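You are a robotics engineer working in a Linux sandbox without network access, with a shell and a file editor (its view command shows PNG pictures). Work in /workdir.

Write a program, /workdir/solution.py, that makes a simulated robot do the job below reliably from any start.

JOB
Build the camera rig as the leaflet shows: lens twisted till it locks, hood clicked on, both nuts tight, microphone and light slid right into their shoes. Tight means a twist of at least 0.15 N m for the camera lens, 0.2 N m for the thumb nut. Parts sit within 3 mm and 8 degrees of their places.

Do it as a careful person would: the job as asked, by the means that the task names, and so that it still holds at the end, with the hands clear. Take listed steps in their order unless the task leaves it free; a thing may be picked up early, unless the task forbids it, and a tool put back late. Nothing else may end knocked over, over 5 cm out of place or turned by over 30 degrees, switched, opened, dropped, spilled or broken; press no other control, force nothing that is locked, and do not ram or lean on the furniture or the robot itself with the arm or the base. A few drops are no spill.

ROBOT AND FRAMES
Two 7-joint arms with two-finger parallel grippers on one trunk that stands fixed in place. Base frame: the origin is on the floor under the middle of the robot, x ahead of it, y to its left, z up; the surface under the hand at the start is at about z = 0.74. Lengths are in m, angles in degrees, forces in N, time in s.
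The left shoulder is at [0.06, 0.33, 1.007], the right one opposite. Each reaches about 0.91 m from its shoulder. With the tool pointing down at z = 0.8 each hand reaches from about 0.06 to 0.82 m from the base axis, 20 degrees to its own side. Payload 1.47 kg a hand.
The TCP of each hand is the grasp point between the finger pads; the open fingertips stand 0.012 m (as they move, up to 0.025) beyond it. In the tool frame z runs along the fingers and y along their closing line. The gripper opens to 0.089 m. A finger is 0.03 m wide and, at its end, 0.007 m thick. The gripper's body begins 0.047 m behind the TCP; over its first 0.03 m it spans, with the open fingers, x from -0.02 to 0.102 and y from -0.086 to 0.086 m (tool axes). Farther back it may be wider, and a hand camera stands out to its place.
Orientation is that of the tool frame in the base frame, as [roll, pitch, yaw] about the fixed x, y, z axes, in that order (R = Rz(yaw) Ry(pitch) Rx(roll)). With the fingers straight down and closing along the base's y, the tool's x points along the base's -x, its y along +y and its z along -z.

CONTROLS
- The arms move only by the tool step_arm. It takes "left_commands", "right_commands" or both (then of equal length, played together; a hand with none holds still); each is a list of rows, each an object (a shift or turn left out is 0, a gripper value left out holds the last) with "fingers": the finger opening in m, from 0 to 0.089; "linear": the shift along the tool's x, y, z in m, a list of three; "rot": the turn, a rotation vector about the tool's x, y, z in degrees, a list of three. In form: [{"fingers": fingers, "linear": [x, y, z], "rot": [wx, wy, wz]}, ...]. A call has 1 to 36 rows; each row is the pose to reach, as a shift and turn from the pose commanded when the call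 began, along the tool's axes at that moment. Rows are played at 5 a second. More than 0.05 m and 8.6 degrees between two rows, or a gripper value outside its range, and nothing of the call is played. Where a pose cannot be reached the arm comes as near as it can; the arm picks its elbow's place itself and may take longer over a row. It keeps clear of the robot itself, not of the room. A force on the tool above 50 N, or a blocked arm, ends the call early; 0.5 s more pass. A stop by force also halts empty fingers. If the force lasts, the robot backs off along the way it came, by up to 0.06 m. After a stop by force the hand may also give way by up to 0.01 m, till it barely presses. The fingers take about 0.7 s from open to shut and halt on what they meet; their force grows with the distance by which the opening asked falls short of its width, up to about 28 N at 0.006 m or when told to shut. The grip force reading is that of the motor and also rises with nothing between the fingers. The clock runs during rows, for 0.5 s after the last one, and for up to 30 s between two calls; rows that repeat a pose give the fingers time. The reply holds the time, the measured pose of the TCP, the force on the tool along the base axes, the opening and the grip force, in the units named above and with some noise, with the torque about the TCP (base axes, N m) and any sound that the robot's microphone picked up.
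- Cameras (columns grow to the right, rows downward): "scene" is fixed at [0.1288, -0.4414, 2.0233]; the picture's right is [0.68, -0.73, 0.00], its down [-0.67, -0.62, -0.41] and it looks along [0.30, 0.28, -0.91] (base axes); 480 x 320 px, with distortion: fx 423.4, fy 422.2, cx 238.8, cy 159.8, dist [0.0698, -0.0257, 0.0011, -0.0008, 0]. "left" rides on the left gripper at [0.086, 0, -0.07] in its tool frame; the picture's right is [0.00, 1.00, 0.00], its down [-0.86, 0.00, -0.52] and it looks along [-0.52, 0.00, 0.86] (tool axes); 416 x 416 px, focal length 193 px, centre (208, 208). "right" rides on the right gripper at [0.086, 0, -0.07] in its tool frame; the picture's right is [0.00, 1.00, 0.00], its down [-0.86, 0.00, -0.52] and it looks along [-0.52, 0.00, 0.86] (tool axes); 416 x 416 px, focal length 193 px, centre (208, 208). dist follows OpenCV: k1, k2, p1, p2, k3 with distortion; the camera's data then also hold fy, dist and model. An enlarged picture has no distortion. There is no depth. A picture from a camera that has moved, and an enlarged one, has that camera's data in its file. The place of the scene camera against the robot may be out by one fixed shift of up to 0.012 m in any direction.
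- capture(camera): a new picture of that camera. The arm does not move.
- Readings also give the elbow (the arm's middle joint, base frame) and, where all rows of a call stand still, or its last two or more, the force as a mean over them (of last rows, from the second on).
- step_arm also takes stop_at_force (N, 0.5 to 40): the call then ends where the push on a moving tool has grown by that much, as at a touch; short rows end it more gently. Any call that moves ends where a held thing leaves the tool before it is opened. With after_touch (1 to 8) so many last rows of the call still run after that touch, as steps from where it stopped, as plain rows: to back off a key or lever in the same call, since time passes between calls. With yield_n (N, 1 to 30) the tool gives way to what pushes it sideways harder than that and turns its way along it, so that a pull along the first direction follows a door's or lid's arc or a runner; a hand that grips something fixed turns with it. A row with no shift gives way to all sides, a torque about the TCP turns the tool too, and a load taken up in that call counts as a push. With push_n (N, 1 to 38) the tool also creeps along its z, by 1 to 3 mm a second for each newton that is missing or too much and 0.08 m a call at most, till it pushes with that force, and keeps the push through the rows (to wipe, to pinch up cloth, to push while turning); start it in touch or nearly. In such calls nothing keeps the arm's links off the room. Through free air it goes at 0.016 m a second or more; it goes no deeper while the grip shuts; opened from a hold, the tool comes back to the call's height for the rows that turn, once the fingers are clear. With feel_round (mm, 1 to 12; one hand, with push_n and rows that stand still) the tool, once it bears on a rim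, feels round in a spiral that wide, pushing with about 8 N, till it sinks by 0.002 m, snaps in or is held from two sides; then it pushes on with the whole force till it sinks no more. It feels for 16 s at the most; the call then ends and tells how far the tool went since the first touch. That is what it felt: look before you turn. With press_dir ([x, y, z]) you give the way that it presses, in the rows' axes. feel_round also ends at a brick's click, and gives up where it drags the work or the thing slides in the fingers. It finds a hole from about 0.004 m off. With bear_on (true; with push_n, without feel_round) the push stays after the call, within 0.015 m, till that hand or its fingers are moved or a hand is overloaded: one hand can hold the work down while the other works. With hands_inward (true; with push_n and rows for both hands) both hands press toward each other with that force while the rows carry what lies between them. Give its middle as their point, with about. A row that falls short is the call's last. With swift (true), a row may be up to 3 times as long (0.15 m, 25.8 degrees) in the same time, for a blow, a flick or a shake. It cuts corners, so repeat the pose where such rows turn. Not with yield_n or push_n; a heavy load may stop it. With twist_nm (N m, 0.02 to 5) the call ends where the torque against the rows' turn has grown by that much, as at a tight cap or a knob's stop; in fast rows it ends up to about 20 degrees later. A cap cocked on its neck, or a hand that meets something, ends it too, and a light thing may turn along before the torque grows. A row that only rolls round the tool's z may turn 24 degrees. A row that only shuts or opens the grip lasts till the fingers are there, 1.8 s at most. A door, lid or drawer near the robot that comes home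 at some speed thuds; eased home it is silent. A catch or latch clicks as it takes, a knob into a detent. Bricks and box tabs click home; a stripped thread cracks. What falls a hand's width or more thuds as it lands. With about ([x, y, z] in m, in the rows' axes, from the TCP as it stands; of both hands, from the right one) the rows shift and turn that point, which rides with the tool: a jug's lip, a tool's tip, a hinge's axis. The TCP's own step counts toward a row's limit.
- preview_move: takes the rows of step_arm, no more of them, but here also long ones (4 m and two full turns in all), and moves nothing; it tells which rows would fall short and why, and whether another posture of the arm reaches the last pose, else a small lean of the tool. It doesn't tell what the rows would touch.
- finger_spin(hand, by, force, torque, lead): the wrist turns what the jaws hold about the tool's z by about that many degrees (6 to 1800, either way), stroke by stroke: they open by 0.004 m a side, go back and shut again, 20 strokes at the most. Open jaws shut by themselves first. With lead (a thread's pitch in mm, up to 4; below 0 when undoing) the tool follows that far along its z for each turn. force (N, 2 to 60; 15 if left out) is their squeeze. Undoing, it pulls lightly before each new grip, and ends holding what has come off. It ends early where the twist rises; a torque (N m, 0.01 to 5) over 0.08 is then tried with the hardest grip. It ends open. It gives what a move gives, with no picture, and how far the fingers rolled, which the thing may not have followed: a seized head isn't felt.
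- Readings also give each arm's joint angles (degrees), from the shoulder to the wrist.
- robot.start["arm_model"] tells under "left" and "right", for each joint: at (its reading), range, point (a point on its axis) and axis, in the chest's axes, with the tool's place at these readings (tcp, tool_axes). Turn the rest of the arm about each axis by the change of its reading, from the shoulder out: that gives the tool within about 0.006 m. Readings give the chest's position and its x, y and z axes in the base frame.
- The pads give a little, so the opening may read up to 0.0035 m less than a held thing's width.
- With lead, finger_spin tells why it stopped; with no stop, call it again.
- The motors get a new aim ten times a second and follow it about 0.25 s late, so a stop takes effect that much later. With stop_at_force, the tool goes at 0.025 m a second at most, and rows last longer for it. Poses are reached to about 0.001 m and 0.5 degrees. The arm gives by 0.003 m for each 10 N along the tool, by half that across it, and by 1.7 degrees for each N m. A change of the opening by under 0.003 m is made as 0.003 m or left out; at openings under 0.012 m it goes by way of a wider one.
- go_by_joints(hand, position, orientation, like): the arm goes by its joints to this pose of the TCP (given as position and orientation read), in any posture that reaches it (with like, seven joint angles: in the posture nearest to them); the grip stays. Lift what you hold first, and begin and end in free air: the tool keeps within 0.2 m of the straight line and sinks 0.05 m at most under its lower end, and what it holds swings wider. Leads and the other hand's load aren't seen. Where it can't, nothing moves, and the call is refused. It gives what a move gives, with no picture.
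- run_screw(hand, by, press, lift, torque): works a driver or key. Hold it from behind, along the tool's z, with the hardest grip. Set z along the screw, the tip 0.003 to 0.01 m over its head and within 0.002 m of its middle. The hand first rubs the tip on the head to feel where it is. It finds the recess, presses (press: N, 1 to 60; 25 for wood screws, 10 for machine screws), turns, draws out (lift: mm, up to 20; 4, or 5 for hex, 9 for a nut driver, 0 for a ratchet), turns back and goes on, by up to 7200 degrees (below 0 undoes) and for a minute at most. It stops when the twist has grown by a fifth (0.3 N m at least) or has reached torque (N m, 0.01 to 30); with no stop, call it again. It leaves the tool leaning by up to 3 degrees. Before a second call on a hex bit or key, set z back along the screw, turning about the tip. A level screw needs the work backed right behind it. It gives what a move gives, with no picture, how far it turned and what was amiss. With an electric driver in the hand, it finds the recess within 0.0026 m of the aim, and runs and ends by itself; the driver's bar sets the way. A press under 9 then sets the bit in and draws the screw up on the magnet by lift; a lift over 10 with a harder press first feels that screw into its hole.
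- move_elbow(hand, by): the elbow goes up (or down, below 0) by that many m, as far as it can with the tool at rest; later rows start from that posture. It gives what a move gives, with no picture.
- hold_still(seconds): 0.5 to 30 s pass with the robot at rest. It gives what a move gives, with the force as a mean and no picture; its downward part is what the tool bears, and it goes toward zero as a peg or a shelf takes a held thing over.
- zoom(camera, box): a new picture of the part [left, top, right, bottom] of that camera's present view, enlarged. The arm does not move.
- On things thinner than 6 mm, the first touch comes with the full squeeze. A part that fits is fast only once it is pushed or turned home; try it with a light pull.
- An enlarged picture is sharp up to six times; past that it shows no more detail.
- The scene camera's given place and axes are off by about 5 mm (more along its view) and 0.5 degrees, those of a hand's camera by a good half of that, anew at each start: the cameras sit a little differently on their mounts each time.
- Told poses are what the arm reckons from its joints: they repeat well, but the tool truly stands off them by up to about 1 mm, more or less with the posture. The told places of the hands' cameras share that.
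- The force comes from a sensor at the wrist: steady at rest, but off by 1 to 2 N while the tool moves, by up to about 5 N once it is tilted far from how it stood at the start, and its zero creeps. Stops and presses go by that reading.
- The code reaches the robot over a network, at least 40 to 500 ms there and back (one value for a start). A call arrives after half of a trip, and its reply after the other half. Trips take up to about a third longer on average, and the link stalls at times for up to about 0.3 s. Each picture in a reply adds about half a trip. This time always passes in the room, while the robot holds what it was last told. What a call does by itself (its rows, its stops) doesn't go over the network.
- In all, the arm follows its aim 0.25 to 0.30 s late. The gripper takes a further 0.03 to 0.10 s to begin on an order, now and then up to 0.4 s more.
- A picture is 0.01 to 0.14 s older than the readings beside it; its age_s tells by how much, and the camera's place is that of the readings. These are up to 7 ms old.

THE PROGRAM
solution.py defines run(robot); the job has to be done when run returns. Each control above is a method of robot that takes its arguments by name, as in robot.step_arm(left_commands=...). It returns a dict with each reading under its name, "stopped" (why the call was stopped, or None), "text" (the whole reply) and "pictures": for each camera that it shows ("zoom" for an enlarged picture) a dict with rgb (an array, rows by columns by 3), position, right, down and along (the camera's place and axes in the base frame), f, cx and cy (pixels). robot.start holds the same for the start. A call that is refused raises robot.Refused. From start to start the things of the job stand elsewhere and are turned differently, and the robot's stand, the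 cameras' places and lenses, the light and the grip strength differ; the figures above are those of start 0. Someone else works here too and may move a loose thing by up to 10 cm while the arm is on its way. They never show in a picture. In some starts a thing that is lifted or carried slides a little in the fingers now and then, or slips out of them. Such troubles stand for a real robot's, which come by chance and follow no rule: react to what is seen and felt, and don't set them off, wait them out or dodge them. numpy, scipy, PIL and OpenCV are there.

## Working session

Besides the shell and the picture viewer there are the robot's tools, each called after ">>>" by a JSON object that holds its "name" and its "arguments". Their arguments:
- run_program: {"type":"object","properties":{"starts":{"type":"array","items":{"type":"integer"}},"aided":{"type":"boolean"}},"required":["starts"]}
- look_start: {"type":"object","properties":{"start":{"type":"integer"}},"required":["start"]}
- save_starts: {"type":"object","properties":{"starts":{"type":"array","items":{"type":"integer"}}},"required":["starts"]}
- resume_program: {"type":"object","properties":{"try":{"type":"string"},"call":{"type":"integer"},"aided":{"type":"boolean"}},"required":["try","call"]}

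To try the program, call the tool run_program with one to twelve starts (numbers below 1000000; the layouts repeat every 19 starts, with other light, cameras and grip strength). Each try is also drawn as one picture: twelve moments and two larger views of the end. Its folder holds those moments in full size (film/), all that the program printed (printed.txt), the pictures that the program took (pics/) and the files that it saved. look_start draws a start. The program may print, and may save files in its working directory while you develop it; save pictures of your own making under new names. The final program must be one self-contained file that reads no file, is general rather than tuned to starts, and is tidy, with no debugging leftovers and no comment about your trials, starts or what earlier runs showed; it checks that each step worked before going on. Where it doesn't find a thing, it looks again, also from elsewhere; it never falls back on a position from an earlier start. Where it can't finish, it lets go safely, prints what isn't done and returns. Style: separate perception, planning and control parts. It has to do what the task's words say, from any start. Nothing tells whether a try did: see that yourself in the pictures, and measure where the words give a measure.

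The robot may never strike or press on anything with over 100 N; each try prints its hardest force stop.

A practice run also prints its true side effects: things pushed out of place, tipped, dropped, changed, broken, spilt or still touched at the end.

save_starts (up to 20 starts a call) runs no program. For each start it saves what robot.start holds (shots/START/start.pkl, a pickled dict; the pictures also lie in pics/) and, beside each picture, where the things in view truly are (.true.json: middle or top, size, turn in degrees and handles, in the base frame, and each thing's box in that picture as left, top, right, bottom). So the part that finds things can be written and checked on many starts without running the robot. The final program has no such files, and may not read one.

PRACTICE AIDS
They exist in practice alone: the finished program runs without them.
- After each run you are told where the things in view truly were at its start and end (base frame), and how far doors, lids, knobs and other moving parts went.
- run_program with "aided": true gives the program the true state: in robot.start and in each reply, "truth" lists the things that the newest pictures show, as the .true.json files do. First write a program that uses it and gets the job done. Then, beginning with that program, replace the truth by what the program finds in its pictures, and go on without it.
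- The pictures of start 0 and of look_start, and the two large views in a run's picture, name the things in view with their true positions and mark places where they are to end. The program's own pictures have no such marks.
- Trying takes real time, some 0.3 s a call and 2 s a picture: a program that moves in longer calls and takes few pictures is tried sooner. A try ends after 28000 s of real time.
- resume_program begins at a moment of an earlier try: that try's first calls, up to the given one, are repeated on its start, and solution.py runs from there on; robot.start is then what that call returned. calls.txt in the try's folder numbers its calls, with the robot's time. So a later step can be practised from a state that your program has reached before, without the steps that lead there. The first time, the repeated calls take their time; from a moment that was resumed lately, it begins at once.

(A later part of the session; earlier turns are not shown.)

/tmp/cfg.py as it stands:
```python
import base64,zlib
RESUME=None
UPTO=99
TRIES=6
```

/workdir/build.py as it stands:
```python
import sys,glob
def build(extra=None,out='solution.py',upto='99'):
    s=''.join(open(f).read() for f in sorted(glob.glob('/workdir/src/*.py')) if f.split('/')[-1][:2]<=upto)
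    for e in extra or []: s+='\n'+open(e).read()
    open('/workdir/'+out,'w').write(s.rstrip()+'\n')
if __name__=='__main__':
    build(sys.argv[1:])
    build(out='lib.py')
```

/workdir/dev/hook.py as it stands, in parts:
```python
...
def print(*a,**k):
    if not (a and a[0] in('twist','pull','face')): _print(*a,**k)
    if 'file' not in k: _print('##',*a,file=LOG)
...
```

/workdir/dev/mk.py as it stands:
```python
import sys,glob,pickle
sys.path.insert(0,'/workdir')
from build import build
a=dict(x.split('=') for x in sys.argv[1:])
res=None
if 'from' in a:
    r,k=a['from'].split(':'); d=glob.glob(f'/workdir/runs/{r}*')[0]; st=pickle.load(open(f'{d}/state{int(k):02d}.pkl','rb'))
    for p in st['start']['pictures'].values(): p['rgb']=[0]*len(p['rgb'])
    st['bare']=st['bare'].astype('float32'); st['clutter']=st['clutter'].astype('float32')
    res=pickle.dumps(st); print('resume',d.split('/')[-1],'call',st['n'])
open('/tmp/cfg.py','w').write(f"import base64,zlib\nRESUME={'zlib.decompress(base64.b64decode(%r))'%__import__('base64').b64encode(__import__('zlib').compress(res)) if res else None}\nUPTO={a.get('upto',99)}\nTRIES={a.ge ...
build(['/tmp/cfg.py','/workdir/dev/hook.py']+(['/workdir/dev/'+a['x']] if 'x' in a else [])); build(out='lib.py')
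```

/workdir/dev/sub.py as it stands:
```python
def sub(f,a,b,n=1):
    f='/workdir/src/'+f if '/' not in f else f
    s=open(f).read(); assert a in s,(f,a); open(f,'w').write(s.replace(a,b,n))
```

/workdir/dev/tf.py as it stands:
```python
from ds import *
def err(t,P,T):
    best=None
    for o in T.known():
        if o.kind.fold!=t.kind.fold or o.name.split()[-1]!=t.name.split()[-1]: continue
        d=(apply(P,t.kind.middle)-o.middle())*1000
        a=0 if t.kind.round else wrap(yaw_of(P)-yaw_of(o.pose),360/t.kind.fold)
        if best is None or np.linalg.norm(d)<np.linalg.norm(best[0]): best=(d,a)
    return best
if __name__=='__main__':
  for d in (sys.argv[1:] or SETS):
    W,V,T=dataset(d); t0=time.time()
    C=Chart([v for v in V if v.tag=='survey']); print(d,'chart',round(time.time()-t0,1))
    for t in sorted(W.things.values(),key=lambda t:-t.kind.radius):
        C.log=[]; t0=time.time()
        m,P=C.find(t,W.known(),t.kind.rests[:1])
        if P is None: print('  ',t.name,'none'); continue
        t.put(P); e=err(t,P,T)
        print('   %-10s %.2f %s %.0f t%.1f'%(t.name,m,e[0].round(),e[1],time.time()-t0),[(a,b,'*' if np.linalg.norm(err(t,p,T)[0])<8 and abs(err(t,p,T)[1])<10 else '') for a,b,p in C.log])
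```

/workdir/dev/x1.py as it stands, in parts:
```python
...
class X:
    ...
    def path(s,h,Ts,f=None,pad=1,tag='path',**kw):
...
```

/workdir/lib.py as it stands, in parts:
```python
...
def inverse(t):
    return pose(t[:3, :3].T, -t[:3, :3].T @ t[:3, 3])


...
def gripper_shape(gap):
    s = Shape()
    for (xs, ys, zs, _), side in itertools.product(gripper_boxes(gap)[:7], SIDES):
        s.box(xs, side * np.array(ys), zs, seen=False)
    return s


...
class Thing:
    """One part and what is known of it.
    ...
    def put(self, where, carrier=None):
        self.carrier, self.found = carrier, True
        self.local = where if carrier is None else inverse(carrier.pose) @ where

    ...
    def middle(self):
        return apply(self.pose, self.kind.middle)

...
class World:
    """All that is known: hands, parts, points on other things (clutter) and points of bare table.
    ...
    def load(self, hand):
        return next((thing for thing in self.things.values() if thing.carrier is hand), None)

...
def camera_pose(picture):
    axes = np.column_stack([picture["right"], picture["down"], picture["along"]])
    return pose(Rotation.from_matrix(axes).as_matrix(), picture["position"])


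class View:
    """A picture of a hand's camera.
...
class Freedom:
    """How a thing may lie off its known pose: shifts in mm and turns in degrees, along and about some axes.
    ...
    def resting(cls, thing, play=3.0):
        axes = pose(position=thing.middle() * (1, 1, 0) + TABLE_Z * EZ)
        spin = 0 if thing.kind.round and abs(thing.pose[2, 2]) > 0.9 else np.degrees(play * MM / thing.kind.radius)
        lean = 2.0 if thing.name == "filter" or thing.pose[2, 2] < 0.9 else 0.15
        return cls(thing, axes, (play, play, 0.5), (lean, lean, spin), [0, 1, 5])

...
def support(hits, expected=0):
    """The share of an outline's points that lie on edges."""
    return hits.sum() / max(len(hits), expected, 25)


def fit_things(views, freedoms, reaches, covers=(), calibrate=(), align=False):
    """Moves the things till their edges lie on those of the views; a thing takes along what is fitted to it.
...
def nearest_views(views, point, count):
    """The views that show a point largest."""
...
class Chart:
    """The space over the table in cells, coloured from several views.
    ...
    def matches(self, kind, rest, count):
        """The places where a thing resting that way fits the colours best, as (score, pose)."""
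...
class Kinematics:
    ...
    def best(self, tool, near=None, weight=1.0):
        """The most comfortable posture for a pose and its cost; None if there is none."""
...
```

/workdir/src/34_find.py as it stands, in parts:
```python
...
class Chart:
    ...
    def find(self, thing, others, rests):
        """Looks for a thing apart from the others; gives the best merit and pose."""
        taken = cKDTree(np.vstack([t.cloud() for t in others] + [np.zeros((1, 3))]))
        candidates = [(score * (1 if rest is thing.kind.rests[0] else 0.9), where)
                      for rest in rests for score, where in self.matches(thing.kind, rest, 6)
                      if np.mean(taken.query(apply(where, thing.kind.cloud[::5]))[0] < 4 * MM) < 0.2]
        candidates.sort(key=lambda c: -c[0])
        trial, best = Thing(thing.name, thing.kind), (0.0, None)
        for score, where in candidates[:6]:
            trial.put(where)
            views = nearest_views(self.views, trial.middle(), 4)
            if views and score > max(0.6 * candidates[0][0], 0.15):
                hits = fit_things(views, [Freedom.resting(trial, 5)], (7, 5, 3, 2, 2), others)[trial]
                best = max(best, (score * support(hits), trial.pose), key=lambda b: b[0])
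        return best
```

```bash
cd /workdir; ls runs/034_start2/pics | head -40; sed -n 1,30p runs/034_start2/log.txt | cut -c1-150; cat dev/tf2.py | head -40; cat mont.py
```

```text
000_left.json
000_left.png
000_right.json
000_right.png
000_scene.json
000_scene.png
006_left.json
006_left.png
009_left.json
009_left.png
011_left.json
011_left.png
013_left.json
013_left.png
016_left.json
016_left.png
018_left.json
018_left.png
022_right.json
022_right.png
024_right.json
024_right.png
026_right.json
026_right.png
029_right.json
029_right.png
031_right.json
031_right.png
033_right.json
033_right.png
036_zoom.json
036_zoom.png
038_zoom.json
038_zoom.png
041_zoom.json
041_zoom.png
044_zoom.json
044_zoom.png
046_zoom.json
046_zoom.png
1 t1 survey>set_fingers    l [ 427.1  178.3 1080.8] F[0. 0. 0.] g88.8  
2 t2 survey>set_fingers    r [ 427.3 -177.9 1061.8] F[ 0.04 -0.02  0.06] g88.8  
3 t5 park>travel>swing go_by_joints   r [ 329.7 -420.5 1100.2] F[-0.1 -0.1  0.2] g88.8  
4 t10 scan>travel>swing go_by_joints   l [ 365.7  170.9 1002.8] F[ 0.3 -0.1  0.2] g88.8  
5 t10 survey>scan>look capture    
6 t12 scan>travel>swing go_by_joints   l [ 516.8  170.4 1003.2] F[-0.1  0.   0.1] g88.8  
7 t12 survey>scan>look capture    
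8 t13 scan>travel>swing go_by_joints   l [673.3 170.4 999.3] F[-0.2  0.1 -0.1] g88.8  
9 t13 survey>scan>look capture    
10 t15 scan>travel>swing go_by_joints   l [673.8 -18.6 999.1] F[-0.2  0.3 -0.4] g88.8  
11 t15 survey>scan>look capture    
12 t17 scan>travel>swing go_by_joints   l [ 516.2  -18.3 1003.6] F[0.  0.1 0.4] g88.8  
13 t17 survey>scan>look capture    
14 t19 scan>travel>swing go_by_joints   l [ 366.4  -18.9 1003.3] F[-0.1  0.1 -0.1] g88.8  
15 t19 survey>scan>look capture    
16 t22 park>travel>swing go_by_joints   l [ 330.7  420.2 1100.1] F[0.4 0.2 0.1] g88.8  
17 t23 scan>travel>swing go_by_joints   r [ 365.9 -400.6 1003.2] F[0.1 0.  0.2] g88.8  
18 t23 survey>scan>look capture    
19 t26 scan>travel>swing go_by_joints   r [ 515.  -400.8 1003.2] F[ 0.2 -0.1  0.3] g88.8  
20 t26 survey>scan>look capture    
21 t27 scan>travel>swing go_by_joints   r [ 673.4 -400.2  999.7] F[0.3 0.1 0.1] g88.8  
22 t27 survey>scan>look capture    
23 t29 scan>travel>swing go_by_joints   r [ 673.  -211.2  999.6] F[ 0.1 -0.1  0.2] g88.8  
24 t29 survey>scan>look capture    
25 t31 scan>travel>swing go_by_joints   r [ 515.2 -211.4 1002.8] F[ 0.2 -0.1 -0.1] g88.8  
26 t31 survey>scan>look capture    
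27 t33 scan>travel>swing go_by_joints   r [ 366.5 -210.4 1002.8] F[ 0.  -0.1  0.2] g88.8  
28 t33 survey>scan>look capture    
       find base 0.67 (array([597.65, -28.94, 740.53]), 88, np.float64(1.0))
29 t38 cpu3.1 calibrate>travel>swing go_by_joints   r [473.1 -98.3 999.9] F[0.2 0.2 0.5] g88.8  
from tf import *
ims=[]
for d in (sys.argv[1:] or SETS):
    W,V,T=dataset(d); t0=time.time()
    S=[v for v in V if v.tag=='survey']
    C=Chart(S); out=[]
    for t in sorted(W.things.values(),key=lambda t:-t.kind.radius):
        C.log=[]
        m,P=C.find(t,W.known(),t.kind.rests[:1])
        if P is None: out.append(t.name+' none'); continue
        t.put(P); e=err(t,P,T)
        good=[a*b for a,b,p in C.log if np.linalg.norm(err(t,p,T)[0])<8 and abs(err(t,p,T)[1])<10]
        bad=[a*b for a,b,p in C.log if not(np.linalg.norm(err(t,p,T)[0])<8 and abs(err(t,p,T)[1])<10)]
        if t.name=='filter': print([(a,b) for a,b,p in C.log],e)
        if max(good+[0])<1.6*max(bad+[0.25]): out.append('%s %.2f/%.2f'%(t.name,max(good+[0]),max(bad+[0])))
    t1=time.time(); P,F=C.room(W.known())
    K=np.vstack([t.cloud() for t in W.known()])
    print(d,round(t1-t0,1),round(time.time()-t1,1),len(P),out)
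    im=np.full((*C.SIZE,3),90,np.uint8); im[C.cells_of(F)]=200
    for p in K:
        i,j=((p[:2]-C.CORNER)/C.CELL).astype(int); im[i,j]=0
    for p in P[np.argsort(P[:,2])]:
        if p[1]<-0.755: continue
        i,j=((p[:2]-C.CORNER)/C.CELL).astype(int)
        c=cv2.applyColorMap(np.uint8([[np.clip((p[2]-0.74)/0.2*255,0,255)]]),cv2.COLORMAP_JET)[0,0][::-1]
        cv2.circle(im,(int(j),int(i)),1,tuple(map(int,c)),-1)
    ims.append(im[::-1,::-1][:350,60:])
sheet(ims[:9],SETS,3,gamma=1)
import sys
from PIL import Image, ImageDraw
def mont(files,out,cols=2,scale=1.0):
    ims=[Image.open(f).convert('RGB') for f in files]
    ims=[i.resize((int(i.width*scale),int(i.height*scale)),Image.LANCZOS) for i in ims]
    w=max(i.width for i in ims);h=max(i.height for i in ims)
    rows=(len(ims)+cols-1)//cols
    M=Image.new('RGB',(w*cols,h*rows))
    d=ImageDraw.Draw(M)
    for k,i in enumerate(ims):
        M.paste(i,((k%cols)*w,(k//cols)*h))
        d.text(((k%cols)*w+2,(k//cols)*h+2),'/'.join(files[k].split('/')[-3:]).replace('/pics',''),fill=(255,255,0))
    M.save(out)
if __name__=='__main__':
    mont(sys.argv[4:],sys.argv[1],int(sys.argv[2]),float(sys.argv[3]))
```

```bash
cd /workdir; d=runs/034_start2/pics; python3 mont.py pics/m.png 3 1.0 $d/006_left.png $d/009_left.png $d/018_left.png $d/016_left.png $d/011_left.png $d/000_scene.png; cat $d/006_left.json | head -30; cat dev/tf.py
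```

```text
{"position": [0.4192, 0.1712, 1.1], "right": [-0.0008, -1.0, -0.0022], "down": [-0.9874, 0.0004, 0.1585], "along": [-0.1585, 0.0022, -0.9874], "f": 193.0, "cx": 208.0, "cy": 208.0, "age_s": 0.109}from ds import *
def err(t,P,T):
    best=None
    for o in T.known():
        if o.kind.fold!=t.kind.fold or o.name.split()[-1]!=t.name.split()[-1]: continue
        d=(apply(P,t.kind.middle)-o.middle())*1000
        a=0 if t.kind.round else wrap(yaw_of(P)-yaw_of(o.pose),360/t.kind.fold)
        if best is None or np.linalg.norm(d)<np.linalg.norm(best[0]): best=(d,a)
    return best
if __name__=='__main__':
  for d in (sys.argv[1:] or SETS):
    W,V,T=dataset(d); t0=time.time()
    C=Chart([v for v in V if v.tag=='survey']); print(d,'chart',round(time.time()-t0,1))
    for t in sorted(W.things.values(),key=lambda t:-t.kind.radius):
        C.log=[]; t0=time.time()
        m,P=C.find(t,W.known(),t.kind.rests[:1])
        if P is None: print('  ',t.name,'none'); continue
        t.put(P); e=err(t,P,T)
        print('   %-10s %.2f %s %.0f t%.1f'%(t.name,m,e[0].round(),e[1],time.time()-t0),[(a,b,'*' if np.linalg.norm(err(t,p,T)[0])<8 and abs(err(t,p,T)[1])<10 else '') for a,b,p in C.log])
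```

View /workdir/pics/m.png

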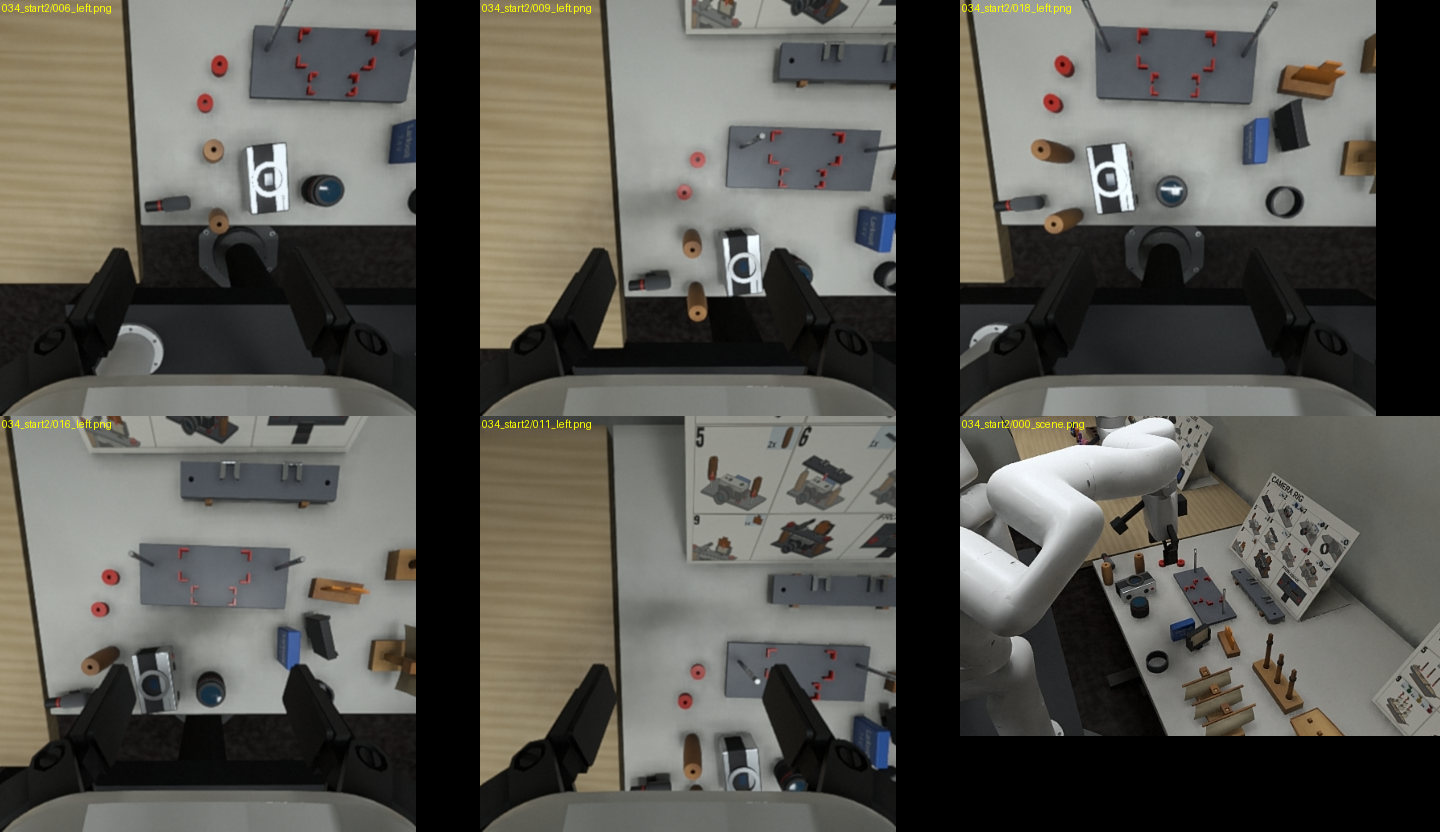

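```bash
cd /workdir; cat > dev/sv.py <<'E'
import sys,glob,pickle,json,time
sys.path.insert(0,'/workdir')
from lib import *
from PIL import Image
np.set_printoptions(precision=2,suppress=True,linewidth=200)
def world(d,k=0):
    st=pickle.load(open(f'{d}/state{k:02d}.pkl','rb')); W=World(); W.clutter,W.bare=st['clutter'],st['bare']
    for h,v in zip(W.hands,st['hands']): h.aim,h.mount,h.flaw=v; h.pose=h.aim; h.gap=0.088
    for n,(c,l,f,w) in st['things'].items():
        t=W.things[n]; t.carrier=W.things.get(c) or {h.name:h for h in W.hands}.get(c); t.local,t.found,t.width=l,f,w
    return W,st
def wide(d,W,a=1,b=34):
    V=[]
    for f in sorted(glob.glob(d+'/pics/*_left.png')+glob.glob(d+'/pics/*_right.png')):
        n=int(f.split('/')[-1][:-4].split('_')[0])
        if not a<=n<=b: continue
        p=json.load(open(f[:-3]+'json')); p['rgb']=np.array(Image.open(f).convert('RGB'))
        h=W.hands[0 if 'left.png' in f else 1]; T=camera_pose(p)@inverse(h.mount)
        V.append(View(p,h,[(gripper_shape(0.088),T)]))
    return V
if __name__=='__main__':
    d=glob.glob(f'/workdir/runs/{sys.argv[1]}*')[0]; W,st=world(d); C=Chart(wide(d,W))
    t=W.things[sys.argv[2]]
    for s,P in C.matches(t.kind,t.kind.rests[0],10):
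        tr=Thing(t.name,t.kind); tr.put(P); vs=nearest_views(C.views,tr.middle(),4)
        print('%.2f'%s,P[:2,3]*1000,len(vs),vs and '%.2f'%support(fit_things(vs,[Freedom.resting(tr,5)],(7,5,3,2,2),[])[tr]))
E
python3 dev/sv.py 034_start2 "right grip"; python3 - <<'E'
import glob,json
import numpy as np
lo={}
for f in glob.glob('/workdir/shots/*/pics/000_scene.true.json')+glob.glob('/workdir/shots/*/000_scene.true.json'):
    for t in json.load(open(f)) if isinstance(json.load(open(f)),list) else json.load(open(f))['things']:
        c=t.get('centre') or t.get('middle')
        if c: lo.setdefault(t['name'],[]).append(c)
for k,v in lo.items(): v=np.array(v); print(k,len(v),v.min(0),v.max(0))
E
```

```text
0.91 [460.  167.5] 4 0.88
0.75 [ 617.5 -455. ] 4 0.27
0.66 [ 617.5 -360. ] 4 0.28
0.60 [ 617.5 -387.5] 4 0.23
0.58 [ 410. -590.] 1 0.33
0.57 [ 617.5 -427.5] 4 0.25
0.54 [350. 155.] 3 0.89
0.53 [ 442.5 -472.5] 4 0.36
0.53 [ 447.5 -337.5] 4 0.33
0.53 [ 567.5 -272.5] 4 0.24
rig base 19 [ 0.572 -0.232  0.793] [ 0.714 -0.008  0.793]
video camera 19 [ 0.4   -0.11   0.765] [0.532 0.074 0.765]
battery pack 19 [ 0.358 -0.442  0.765] [ 0.834 -0.094  0.765]
top bar 19 [ 0.723 -0.218  0.762] [0.835 0.122 0.762]
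wooden grip 38 [ 0.346 -0.23   0.777] [0.778 0.209 0.777]
shotgun microphone 19 [0.36  0.014 0.758] [0.503 0.248 0.758]
video light 19 [ 0.476 -0.43   0.77 ] [ 0.591 -0.207  0.77 ]
amber filter 19 [ 0.559 -0.474  0.774] [ 0.77  -0.21   0.774]
camera lens 19 [ 0.364 -0.267  0.764] [0.546 0.047 0.764]
lens hood 19 [ 0.37  -0.376  0.751] [ 0.562 -0.114  0.751]
thumb nut 38 [ 0.468 -0.205  0.747] [0.693 0.257 0.747]
large sail 32 [ 0.455 -0.614  0.784] [ 0.555 -0.358  0.784]
filter block 9 [ 0.558 -0.458  0.749] [ 0.703 -0.21   0.749]
long mast 6 [ 0.62  -0.565  0.813] [ 0.62  -0.365  0.813]
```

```bash
cd /workdir; python3 - <<'E'
import sys,re; sys.path.insert(0,'dev')
from sub import sub
sub('34_find.py','self.matches(thing.kind, rest, 6)','self.matches(thing.kind, rest, 14)')
sub('34_find.py','''        for score, where in candidates[:6]:
            trial.put(where)
            views = nearest_views(self.views, trial.middle(), 4)
            if views and score > max(0.6 * candidates[0][0], 0.15):
''','''        for score, where in candidates[:20]:
            trial.put(where)
            views = nearest_views(self.views, trial.middle(), 4)
            if views and score > max(best[0], 0.25):
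''')
E
python3 dev/mk.py
```

```text
(no output)
```

>>> {"name": "run_program", "arguments": {"starts": [1,2,3,4,5,6], "aided": true}}

```text
start 1: the program ran to its end; ended at 487 s after 240 calls; force stops 0; side effects: rig lens is still touched; picture: runs/035_start1/film.png
truly, at the start (base frame, m): rig base middle [0.617, -0.11, 0.793], turned -90.0 degrees; video camera middle [0.448, 0.002, 0.765], turned -175.0 degrees; battery pack middle [0.505, -0.094, 0.765], turned -20.0 degrees; top bar middle [0.745, -0.051, 0.762], turned -96.0 degrees; wooden grip middle [0.422, 0.177, 0.777], turned -57.0 degrees; wooden grip middle [0.596, 0.111, 0.777], turned 0.0 degrees; shotgun microphone middle [0.409, 0.097, 0.758], turned -40.0 degrees; video light middle [0.56, -0.292, 0.77], turned 88.0 degrees; amber filter middle [0.627, -0.337, 0.774], turned -105.0 degrees; camera lens middle [0.422, -0.134, 0.764], turned -87.0 degrees; lens hood middle [0.417, -0.376, 0.751], turned 104.0 degrees; thumb nut middle [0.56, 0.064, 0.747], turned 11.0 degrees; thumb nut middle [0.527, 0.132, 0.747], turned -3.0 degrees; large sail middle [0.455, -0.459, 0.784], turned -90.0 degrees
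truly, at the end (base frame, m): rig base middle [0.616, -0.11, 0.793], turned -86.0 degrees; video camera middle [0.596, -0.111, 0.787], turned -86.0 degrees; battery pack middle [0.648, -0.108, 0.778], turned 94.0 degrees; top bar middle [0.745, -0.051, 0.762], turned -96.0 degrees; wooden grip middle [0.422, 0.177, 0.777], turned -57.0 degrees; wooden grip middle [0.596, 0.111, 0.777], turned 0.0 degrees; shotgun microphone middle [0.409, 0.097, 0.758], turned -40.0 degrees; video light middle [0.56, -0.292, 0.77], turned 88.0 degrees; amber filter middle [0.627, -0.337, 0.774], turned -105.0 degrees; camera lens middle [0.524, -0.116, 0.99], turned -86.0 degrees; lens hood middle [0.417, -0.376, 0.751], turned 104.0 degrees; thumb nut middle [0.56, 0.064, 0.747], turned 11.0 degrees; thumb nut middle [0.527, 0.132, 0.747], turned -3.0 degrees; filter block middle [0.626, -0.337, 0.749], turned -105.0 degrees; bar rest middle [0.745, -0.051, 0.747], turned -96.0 degrees; long mast middle [0.62, -0.465, 0.813], turned -90.0 degrees
lost []
lens: the camera can't be held still
lens: the camera can't be held still
lens: the camera can't be held still
lens: the camera can't be held still
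lens: the camera can't be held still
lens: the camera can't be held still
GAVE UP the lens could not be dealt with
real 469 cpu 54

start 2: the program ran to its end; ended at 546 s after 343 calls; force stops 0; side effects: none; picture: runs/035_start2/film.png
truly, at the start (base frame, m): rig base middle [0.6, -0.029, 0.793], turned 88.0 degrees; video camera middle [0.417, 0.074, 0.765], turned -174.0 degrees; battery pack middle [0.477, -0.161, 0.765], turned 2.0 degrees; top bar middle [0.747, -0.1, 0.762], turned -91.0 degrees; wooden grip middle [0.35, 0.155, 0.777], turned 114.0 degrees; wooden grip middle [0.459, 0.164, 0.777], turned 64.0 degrees; shotgun microphone middle [0.373, 0.242, 0.758], turned 6.0 degrees; video light middle [0.5, -0.214, 0.77], turned 17.0 degrees; amber filter middle [0.577, -0.246, 0.774], turned -98.0 degrees; camera lens middle [0.398, -0.024, 0.764], turned 0.0 degrees; lens hood middle [0.377, -0.228, 0.751], turned 44.0 degrees; thumb nut middle [0.543, 0.177, 0.747], turned -97.0 degrees; thumb nut middle [0.6, 0.153, 0.747], turned -100.0 degrees; large sail middle [0.455, -0.358, 0.784], turned -90.0 degrees; large sail middle [0.455, -0.413, 0.784], turned -90.0 degrees; filter block middle [0.576, -0.246, 0.749], turned -98.0 degrees
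truly, at the end (base frame, m): rig base middle [0.603, -0.028, 0.793], turned -92.0 degrees; video camera middle [0.582, -0.027, 0.787], turned -92.0 degrees; battery pack middle [0.636, -0.029, 0.778], turned 88.0 degrees; top bar middle [0.747, -0.1, 0.762], turned -91.0 degrees; wooden grip middle [0.35, 0.155, 0.777], turned 114.0 degrees; wooden grip middle [0.459, 0.164, 0.777], turned 64.0 degrees; shotgun microphone middle [0.373, 0.242, 0.758], turned 6.0 degrees; video light middle [0.5, -0.214, 0.77], turned 17.0 degrees; amber filter middle [0.577, -0.246, 0.774], turned -98.0 degrees; camera lens middle [0.527, 0.146, 0.766], turned -99.0 degrees; lens hood middle [0.377, -0.228, 0.751], turned 44.0 degrees; thumb nut middle [0.544, 0.181, 0.747], turned -96.0 degrees; thumb nut middle [0.6, 0.153, 0.747], turned -100.0 degrees; large sail middle [0.455, -0.358, 0.784], turned -90.0 degrees; large sail middle [0.455, -0.413, 0.784], turned -90.0 degrees; filter block middle [0.576, -0.246, 0.749], turned -98.0 degrees
lost []
battery: the left arm did not get to its pose (stopped (left hand): the held thing left the tool; the commanded pose is now the measured one)
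lens: the camera can't be held still
lens: the camera can't be held still
lens: the left hand did not get to its pose (stopped in row 8 (left hand): the held thing left the tool; the commanded pose is now the measured one)
lens: the lens was not found
lens: the lens was not found
lens: the lens was not found
GAVE UP the lens could not be dealt with
real 523 cpu 59

start 3: the program ran to its end; ended at 440 s after 279 calls; force stops 0; side effects: rig lens is still touched; picture: runs/035_start3/film.png
truly, at the start (base frame, m): rig base middle [0.633, -0.102, 0.793], turned -89.0 degrees; video camera middle [0.433, -0.026, 0.765], turned -86.0 degrees; battery pack middle [0.358, -0.105, 0.765], turned 98.0 degrees; top bar middle [0.746, -0.085, 0.762], turned -92.0 degrees; wooden grip middle [0.52, -0.055, 0.777], turned -128.0 degrees; wooden grip middle [0.518, -0.166, 0.777], turned -87.0 degrees; shotgun microphone middle [0.42, 0.099, 0.758], turned -31.0 degrees; video light middle [0.533, -0.321, 0.77], turned -65.0 degrees; amber filter middle [0.667, -0.344, 0.774], turned -114.0 degrees; camera lens middle [0.439, -0.146, 0.764], turned -6.0 degrees; lens hood middle [0.418, -0.27, 0.751], turned 27.0 degrees; thumb nut middle [0.56, 0.088, 0.747], turned -96.0 degrees; thumb nut middle [0.505, 0.146, 0.747], turned 156.0 degrees; large sail middle [0.455, -0.458, 0.784], turned -90.0 degrees; filter block middle [0.666, -0.344, 0.749], turned -114.0 degrees; large sail middle [0.455, -0.513, 0.784], turned -90.0 degrees
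truly, at the end (base frame, m): rig base middle [0.633, -0.102, 0.793], turned -89.0 degrees; video camera middle [0.612, -0.102, 0.787], turned -89.0 degrees; battery pack middle [0.665, -0.102, 0.778], turned 91.0 degrees; top bar middle [0.746, -0.085, 0.762], turned -92.0 degrees; wooden grip middle [0.43, -0.048, 0.777], turned -127.0 degrees; wooden grip middle [0.489, 0.015, 0.777], turned 3.0 degrees; shotgun microphone middle [0.42, 0.099, 0.758], turned -31.0 degrees; video light middle [0.533, -0.321, 0.77], turned -65.0 degrees; amber filter middle [0.667, -0.344, 0.774], turned -114.0 degrees; camera lens middle [0.54, -0.104, 0.99], turned 92.0 degrees; lens hood middle [0.418, -0.27, 0.751], turned 27.0 degrees; thumb nut middle [0.56, 0.088, 0.747], turned -96.0 degrees; thumb nut middle [0.505, 0.146, 0.747], turned 156.0 degrees; bar rest middle [0.746, -0.085, 0.747], turned -92.0 degrees; filter block middle [0.666, -0.344, 0.749], turned -114.0 degrees; long mast middle [0.62, -0.465, 0.813], turned -90.0 degrees
lost []
lens: the camera can't be held still
lens: the camera can't be held still
lens: the camera can't be held still
lens: the camera can't be held still
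lens: the camera can't be held still
lens: the camera can't be held still
GAVE UP the lens could not be dealt with
real 407 cpu 50

start 4: the program ran to its end; ended at 425 s after 237 calls; force stops 0; side effects: rig lens is still touched; picture: runs/035_start4/film.png
truly, at the start (base frame, m): rig base middle [0.619, -0.126, 0.793], turned -87.0 degrees; video camera middle [0.429, -0.019, 0.765], turned -95.0 degrees; battery pack middle [0.749, -0.334, 0.765], turned -171.0 degrees; top bar middle [0.746, -0.141, 0.762], turned -86.0 degrees; wooden grip middle [0.735, 0.022, 0.777], turned 18.0 degrees; wooden grip middle [0.61, 0.093, 0.777], turned 129.0 degrees; shotgun microphone middle [0.394, 0.1, 0.758], turned 55.0 degrees; video light middle [0.503, -0.356, 0.77], turned 155.0 degrees; amber filter middle [0.616, -0.333, 0.774], turned -88.0 degrees; camera lens middle [0.478, -0.134, 0.764], turned -102.0 degrees; lens hood middle [0.407, -0.236, 0.751], turned -88.0 degrees; thumb nut middle [0.508, 0.059, 0.747], turned -25.0 degrees; thumb nut middle [0.525, 0.109, 0.747], turned -175.0 degrees; large sail middle [0.455, -0.458, 0.784], turned -90.0 degrees; filter block middle [0.615, -0.333, 0.749], turned -88.0 degrees; large sail middle [0.455, -0.513, 0.784], turned -90.0 degrees
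truly, at the end (base frame, m): rig base middle [0.619, -0.126, 0.793], turned -87.0 degrees; video camera middle [0.599, -0.128, 0.787], turned -87.0 degrees; battery pack middle [0.652, -0.125, 0.778], turned -87.0 degrees; top bar middle [0.746, -0.141, 0.762], turned -86.0 degrees; wooden grip middle [0.735, 0.022, 0.777], turned 18.0 degrees; wooden grip middle [0.61, 0.093, 0.777], turned 129.0 degrees; shotgun microphone middle [0.394, 0.1, 0.758], turned 55.0 degrees; video light middle [0.503, -0.356, 0.77], turned 155.0 degrees; amber filter middle [0.616, -0.333, 0.774], turned -88.0 degrees; camera lens middle [0.527, -0.131, 0.993], turned 93.0 degrees; lens hood middle [0.407, -0.236, 0.751], turned -88.0 degrees; thumb nut middle [0.508, 0.059, 0.747], turned -25.0 degrees; thumb nut middle [0.525, 0.109, 0.747], turned -175.0 degrees; filter block middle [0.615, -0.333, 0.749], turned -88.0 degrees; bar rest middle [0.746, -0.141, 0.747], turned -86.0 degrees; long mast middle [0.62, -0.465, 0.813], turned -90.0 degrees
lost []
lens: the camera can't be held still
lens: the camera can't be held still
lens: the camera can't be held still
lens: the camera can't be held still
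lens: the camera can't be held still
lens: the camera can't be held still
GAVE UP the lens could not be dealt with
real 399 cpu 44

start 5: the program ran to its end; ended at 570 s after 271 calls; force stops 0; side effects: rig lens is still touched; picture: runs/035_start5/film.png
truly, at the start (base frame, m): rig base middle [0.714, -0.074, 0.793], turned -87.0 degrees; video camera middle [0.522, -0.031, 0.765], turned -98.0 degrees; battery pack middle [0.834, -0.331, 0.765], turned -103.0 degrees; top bar middle [0.835, -0.111, 0.762], turned -93.0 degrees; wooden grip middle [0.612, -0.132, 0.777], turned 6.0 degrees; wooden grip middle [0.619, -0.016, 0.777], turned 92.0 degrees; shotgun microphone middle [0.503, 0.097, 0.758], turned -43.0 degrees; video light middle [0.591, -0.33, 0.77], turned 14.0 degrees; amber filter middle [0.704, -0.304, 0.774], turned -111.0 degrees; camera lens middle [0.546, -0.141, 0.764], turned -92.0 degrees; lens hood middle [0.521, -0.255, 0.751], turned 164.0 degrees; thumb nut middle [0.585, 0.076, 0.747], turned 48.0 degrees; thumb nut middle [0.58, 0.186, 0.747], turned 171.0 degrees; large sail middle [0.555, -0.459, 0.784], turned -90.0 degrees; large sail middle [0.555, -0.514, 0.784], turned -90.0 degrees; filter block middle [0.703, -0.303, 0.749], turned -111.0 degrees
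truly, at the end (base frame, m): rig base middle [0.714, -0.074, 0.793], turned -87.0 degrees; video camera middle [0.694, -0.076, 0.787], turned -87.0 degrees; battery pack middle [0.746, -0.073, 0.778], turned -87.0 degrees; top bar middle [0.835, -0.111, 0.762], turned -93.0 degrees; wooden grip middle [0.46, -0.111, 0.777], turned -144.0 degrees; wooden grip middle [0.459, -0.029, 0.777], turned -28.0 degrees; shotgun microphone middle [0.503, 0.097, 0.758], turned -43.0 degrees; video light middle [0.591, -0.33, 0.77], turned 14.0 degrees; amber filter middle [0.704, -0.304, 0.774], turned -111.0 degrees; camera lens middle [0.622, -0.079, 0.992], turned -86.0 degrees; lens hood middle [0.521, -0.255, 0.751], turned 164.0 degrees; thumb nut middle [0.585, 0.076, 0.747], turned 48.0 degrees; thumb nut middle [0.58, 0.186, 0.747], turned 171.0 degrees; bar rest middle [0.835, -0.111, 0.747], turned -93.0 degrees; filter block middle [0.703, -0.303, 0.749], turned -111.0 degrees; rig leaflet middle [0.997, -0.1, 0.873], turned -88.0 degrees
lost []
lens: the camera can't be held still
lens: the camera can't be held still
lens: the camera can't be held still
lens: the camera can't be held still
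lens: the camera can't be held still
lens: the camera can't be held still
GAVE UP the lens could not be dealt with
real 530 cpu 50

start 6: the program ran to its end; ended at 499 s after 262 calls; force stops 0; side effects: rig lens is still touched; picture: runs/035_start6/film.png
truly, at the start (base frame, m): rig base middle [0.681, -0.04, 0.793], turned -92.0 degrees; video camera middle [0.512, 0.035, 0.765], turned 153.0 degrees; battery pack middle [0.412, -0.228, 0.765], turned -108.0 degrees; top bar middle [0.795, -0.034, 0.762], turned -95.0 degrees; wooden grip middle [0.584, -0.059, 0.777], turned 115.0 degrees; wooden grip middle [0.778, 0.134, 0.777], turned -165.0 degrees; shotgun microphone middle [0.432, 0.177, 0.758], turned -78.0 degrees; video light middle [0.585, -0.301, 0.77], turned -65.0 degrees; amber filter middle [0.696, -0.315, 0.774], turned -102.0 degrees; camera lens middle [0.49, -0.084, 0.764], turned -87.0 degrees; lens hood middle [0.562, -0.17, 0.751], turned -38.0 degrees; thumb nut middle [0.679, 0.182, 0.747], turned -78.0 degrees; thumb nut middle [0.544, 0.15, 0.747], turned 52.0 degrees; large sail middle [0.505, -0.409, 0.784], turned -90.0 degrees
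truly, at the end (base frame, m): rig base middle [0.681, -0.04, 0.793], turned -92.0 degrees; video camera middle [0.66, -0.04, 0.787], turned -93.0 degrees; battery pack middle [0.713, -0.042, 0.778], turned -93.0 degrees; top bar middle [0.795, -0.034, 0.762], turned -95.0 degrees; wooden grip middle [0.441, -0.003, 0.777], turned 85.0 degrees; wooden grip middle [0.778, 0.134, 0.777], turned -165.0 degrees; shotgun microphone middle [0.432, 0.177, 0.758], turned -78.0 degrees; video light middle [0.585, -0.301, 0.77], turned -65.0 degrees; amber filter middle [0.696, -0.315, 0.774], turned -102.0 degrees; camera lens middle [0.588, -0.036, 0.992], turned 87.0 degrees; lens hood middle [0.562, -0.17, 0.751], turned -38.0 degrees; thumb nut middle [0.679, 0.182, 0.747], turned -78.0 degrees; thumb nut middle [0.544, 0.15, 0.747], turned 52.0 degrees; filter block middle [0.695, -0.315, 0.749], turned -102.0 degrees; long mast middle [0.67, -0.415, 0.813], turned -90.0 degrees; large sail middle [0.505, -0.409, 0.784], turned -90.0 degrees
lost []
lens: the camera can't be held still
lens: the camera can't be held still
lens: the camera can't be held still
lens: the camera can't be held still
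lens: the camera can't be held still
lens: the camera can't be held still
GAVE UP the lens could not be dealt with
real 444 cpu 46
```

```bash
cd /workdir; grep -n "STATE\|STALE\|##\|REFUSED\|left the tool\|heard" runs/035_start2/log.txt | cut -c1-220; grep -n "STALE\|REFUSED\|feel_round\|limit" runs/035_start[13456]/log.txt | cut -c1-250; cat dev/tp.py
```

```text
63:## lost []
64:STATE 0 call 49
78:       STALE base in hand [-3.26  1.11  4.69] tilt 7
89:STATE 1 call 67
105:79 t142 enter>travel>swing go_by_joints   l [ 533.  -102.4 1000.9] F[ 0.1  0.4 -0.5] g0.0 stopped (left hand): the held thing left the tool ['heard: thud']
106:## battery: the left arm did not get to its pose (stopped (left hand): the held thing left the tool; the commanded pose is now the measured one)
173:STATE 2 call 132
229:STATE 3 call 175
230:STATE 4 call 175
267:## lens: the camera can't be held still
291:## lens: the camera can't be held still
300:227 t404 twist_on>lined_up>glide    l [499.5 -28.4 892.2] F[-0.8  0.4 -0.2] g0.0 stopped in row 8 (left hand): the held thing left the tool ['heard: thud']
301:## lens: the left hand did not get to its pose (stopped in row 8 (left hand): the held thing left the tool; the commanded pose is now the measured one)
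345:## lens: the lens was not found
386:## lens: the lens was not found
427:## lens: the lens was not found
428:## GAVE UP the lens could not be dealt with
429:## real 523 cpu 59
runs/035_start1/log.txt:99:75 t157 drop_in>slide_home>press  {'push_n': 8, 'feel_round': 3}  r [ 649.  -104.5  802.7] F[-0.11 -1.58  5.93] g22.8  ['the right tool went since the first touch: [-0.0011, 0.0026, -0.0004]']
runs/035_start6/log.txt:109:   REFUSED go_by_joints it found no way there; nothing moved
runs/035_start6/log.txt:140:   REFUSED go_by_joints it found no way there; nothing moved
runs/035_start6/log.txt:208:   REFUSED go_by_joints it found no way there; nothing moved
from ds import *
from lay import truth
def world(n):
    st=pickle.load(open(f'/workdir/shots/{n}/start.pkl','rb')); W=World(); tr=truth(n); set_truth(W,tr)
    class R: start=st
    Arms(R,W.hands); Eyes(R,W); P=Planner(W,st)
    for h in W.hands: h.joints=P.homes[h].joints; h.pose=h.aim=P.homes[h].poses[0]
    cl=np.vstack([t.cloud() for t in W.known()]); foot=cl[:,0].max()+0.02
    y, height = np.meshgrid(np.arange(-0.8, 0.5, 0.012), np.arange(0, 0.28, 0.01))
    pts=[np.column_stack([foot + 0.7 * height.ravel(), y.ravel(), TABLE_Z + height.ravel()])]
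    for t in tr:
        if 'sail' in t['name']: pts.append(apply(flat_pose(*t['centre'][:2],t['yaw']),Shape().box((-25,25),(-66,66),(0,75)).cloud))
    W.clutter=np.vstack(pts)
    W.bare=np.mgrid[cl[:,0].min():foot:0.0025,cl[:,1].min():cl[:,1].max():0.0025].reshape(2,-1).T
    return W,P
def desc(r): return 'NONE' if not r else '>'.join('%s%.0f'%(x.hand.name[0],angle_between(x.poses[-1][:3,2],-EZ)) for x in (r[0],r[2]))
if __name__=='__main__':
  for n in map(int,sys.argv[1:]):
    W,P=world(n); out=[]; t00=time.time()
    b=W.base
    out.append('cal%d,%d'%tuple(len(list(P.calibration_tour(h))) for h in W.hands)+' st%d,%d'%tuple(len(list(P.stations(h))) for h in W.hands))
    if b.pose[0,1]<0:
        s=table_site(b.pose@turn(EZ,180)); out.append('base '+desc(P.transfer(b,s))); b.put(s.seat)
    for t in list(W.things.values())[1:]:
        if t.name=='lens':
            zone=cKDTree(P.front_zone()[:,:2])
            for u in W.loose():
                if u.name not in('base','lens') and zone.query(u.cloud()[:,:2])[0].min()<0.006:
                    f=P.stopover(u); out.append('[aside %s %s]'%(u.name,f and desc(f[1])))
                    if f: u.put(f[0].seat)
        W.pair_up()
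        if t.known:
            t0=time.time(); site=Site(t.goal(),ways_in()[t.name.split()[-1]],t.name.endswith('nut'))
            r=P.transfer(t,site); x=desc(r)
            if not r:
                f=P.stopover(t,site); x='via(%s)'%(f and desc(f[1]))
            if r and t.name=='hood':
                pl=r[2]; h=pl.hand; h.pose=pl.poses[2]; h.joints=P.postures(h,pl.poses)[-1]; h.gap=0.057
                s=P.steadying(h.other,W.things['camera'],CAMERA_HOLDS,[pl.poses[-1]]); x+=' hold%s'%(s and round(angle_between(s.poses[-1][:3,2],-EZ)))
                h.joints=P.homes[h].joints
            dt=time.time()-t0
            out.append('%s %s%s'%(t.name.split()[-1][:4],x,'(%.0fs)'%dt if dt>6 else ''))
        t.put(t.goal(),t.host)
    print(n,'|'.join(out),'%.0fs'%(time.time()-t00),flush=True)
```

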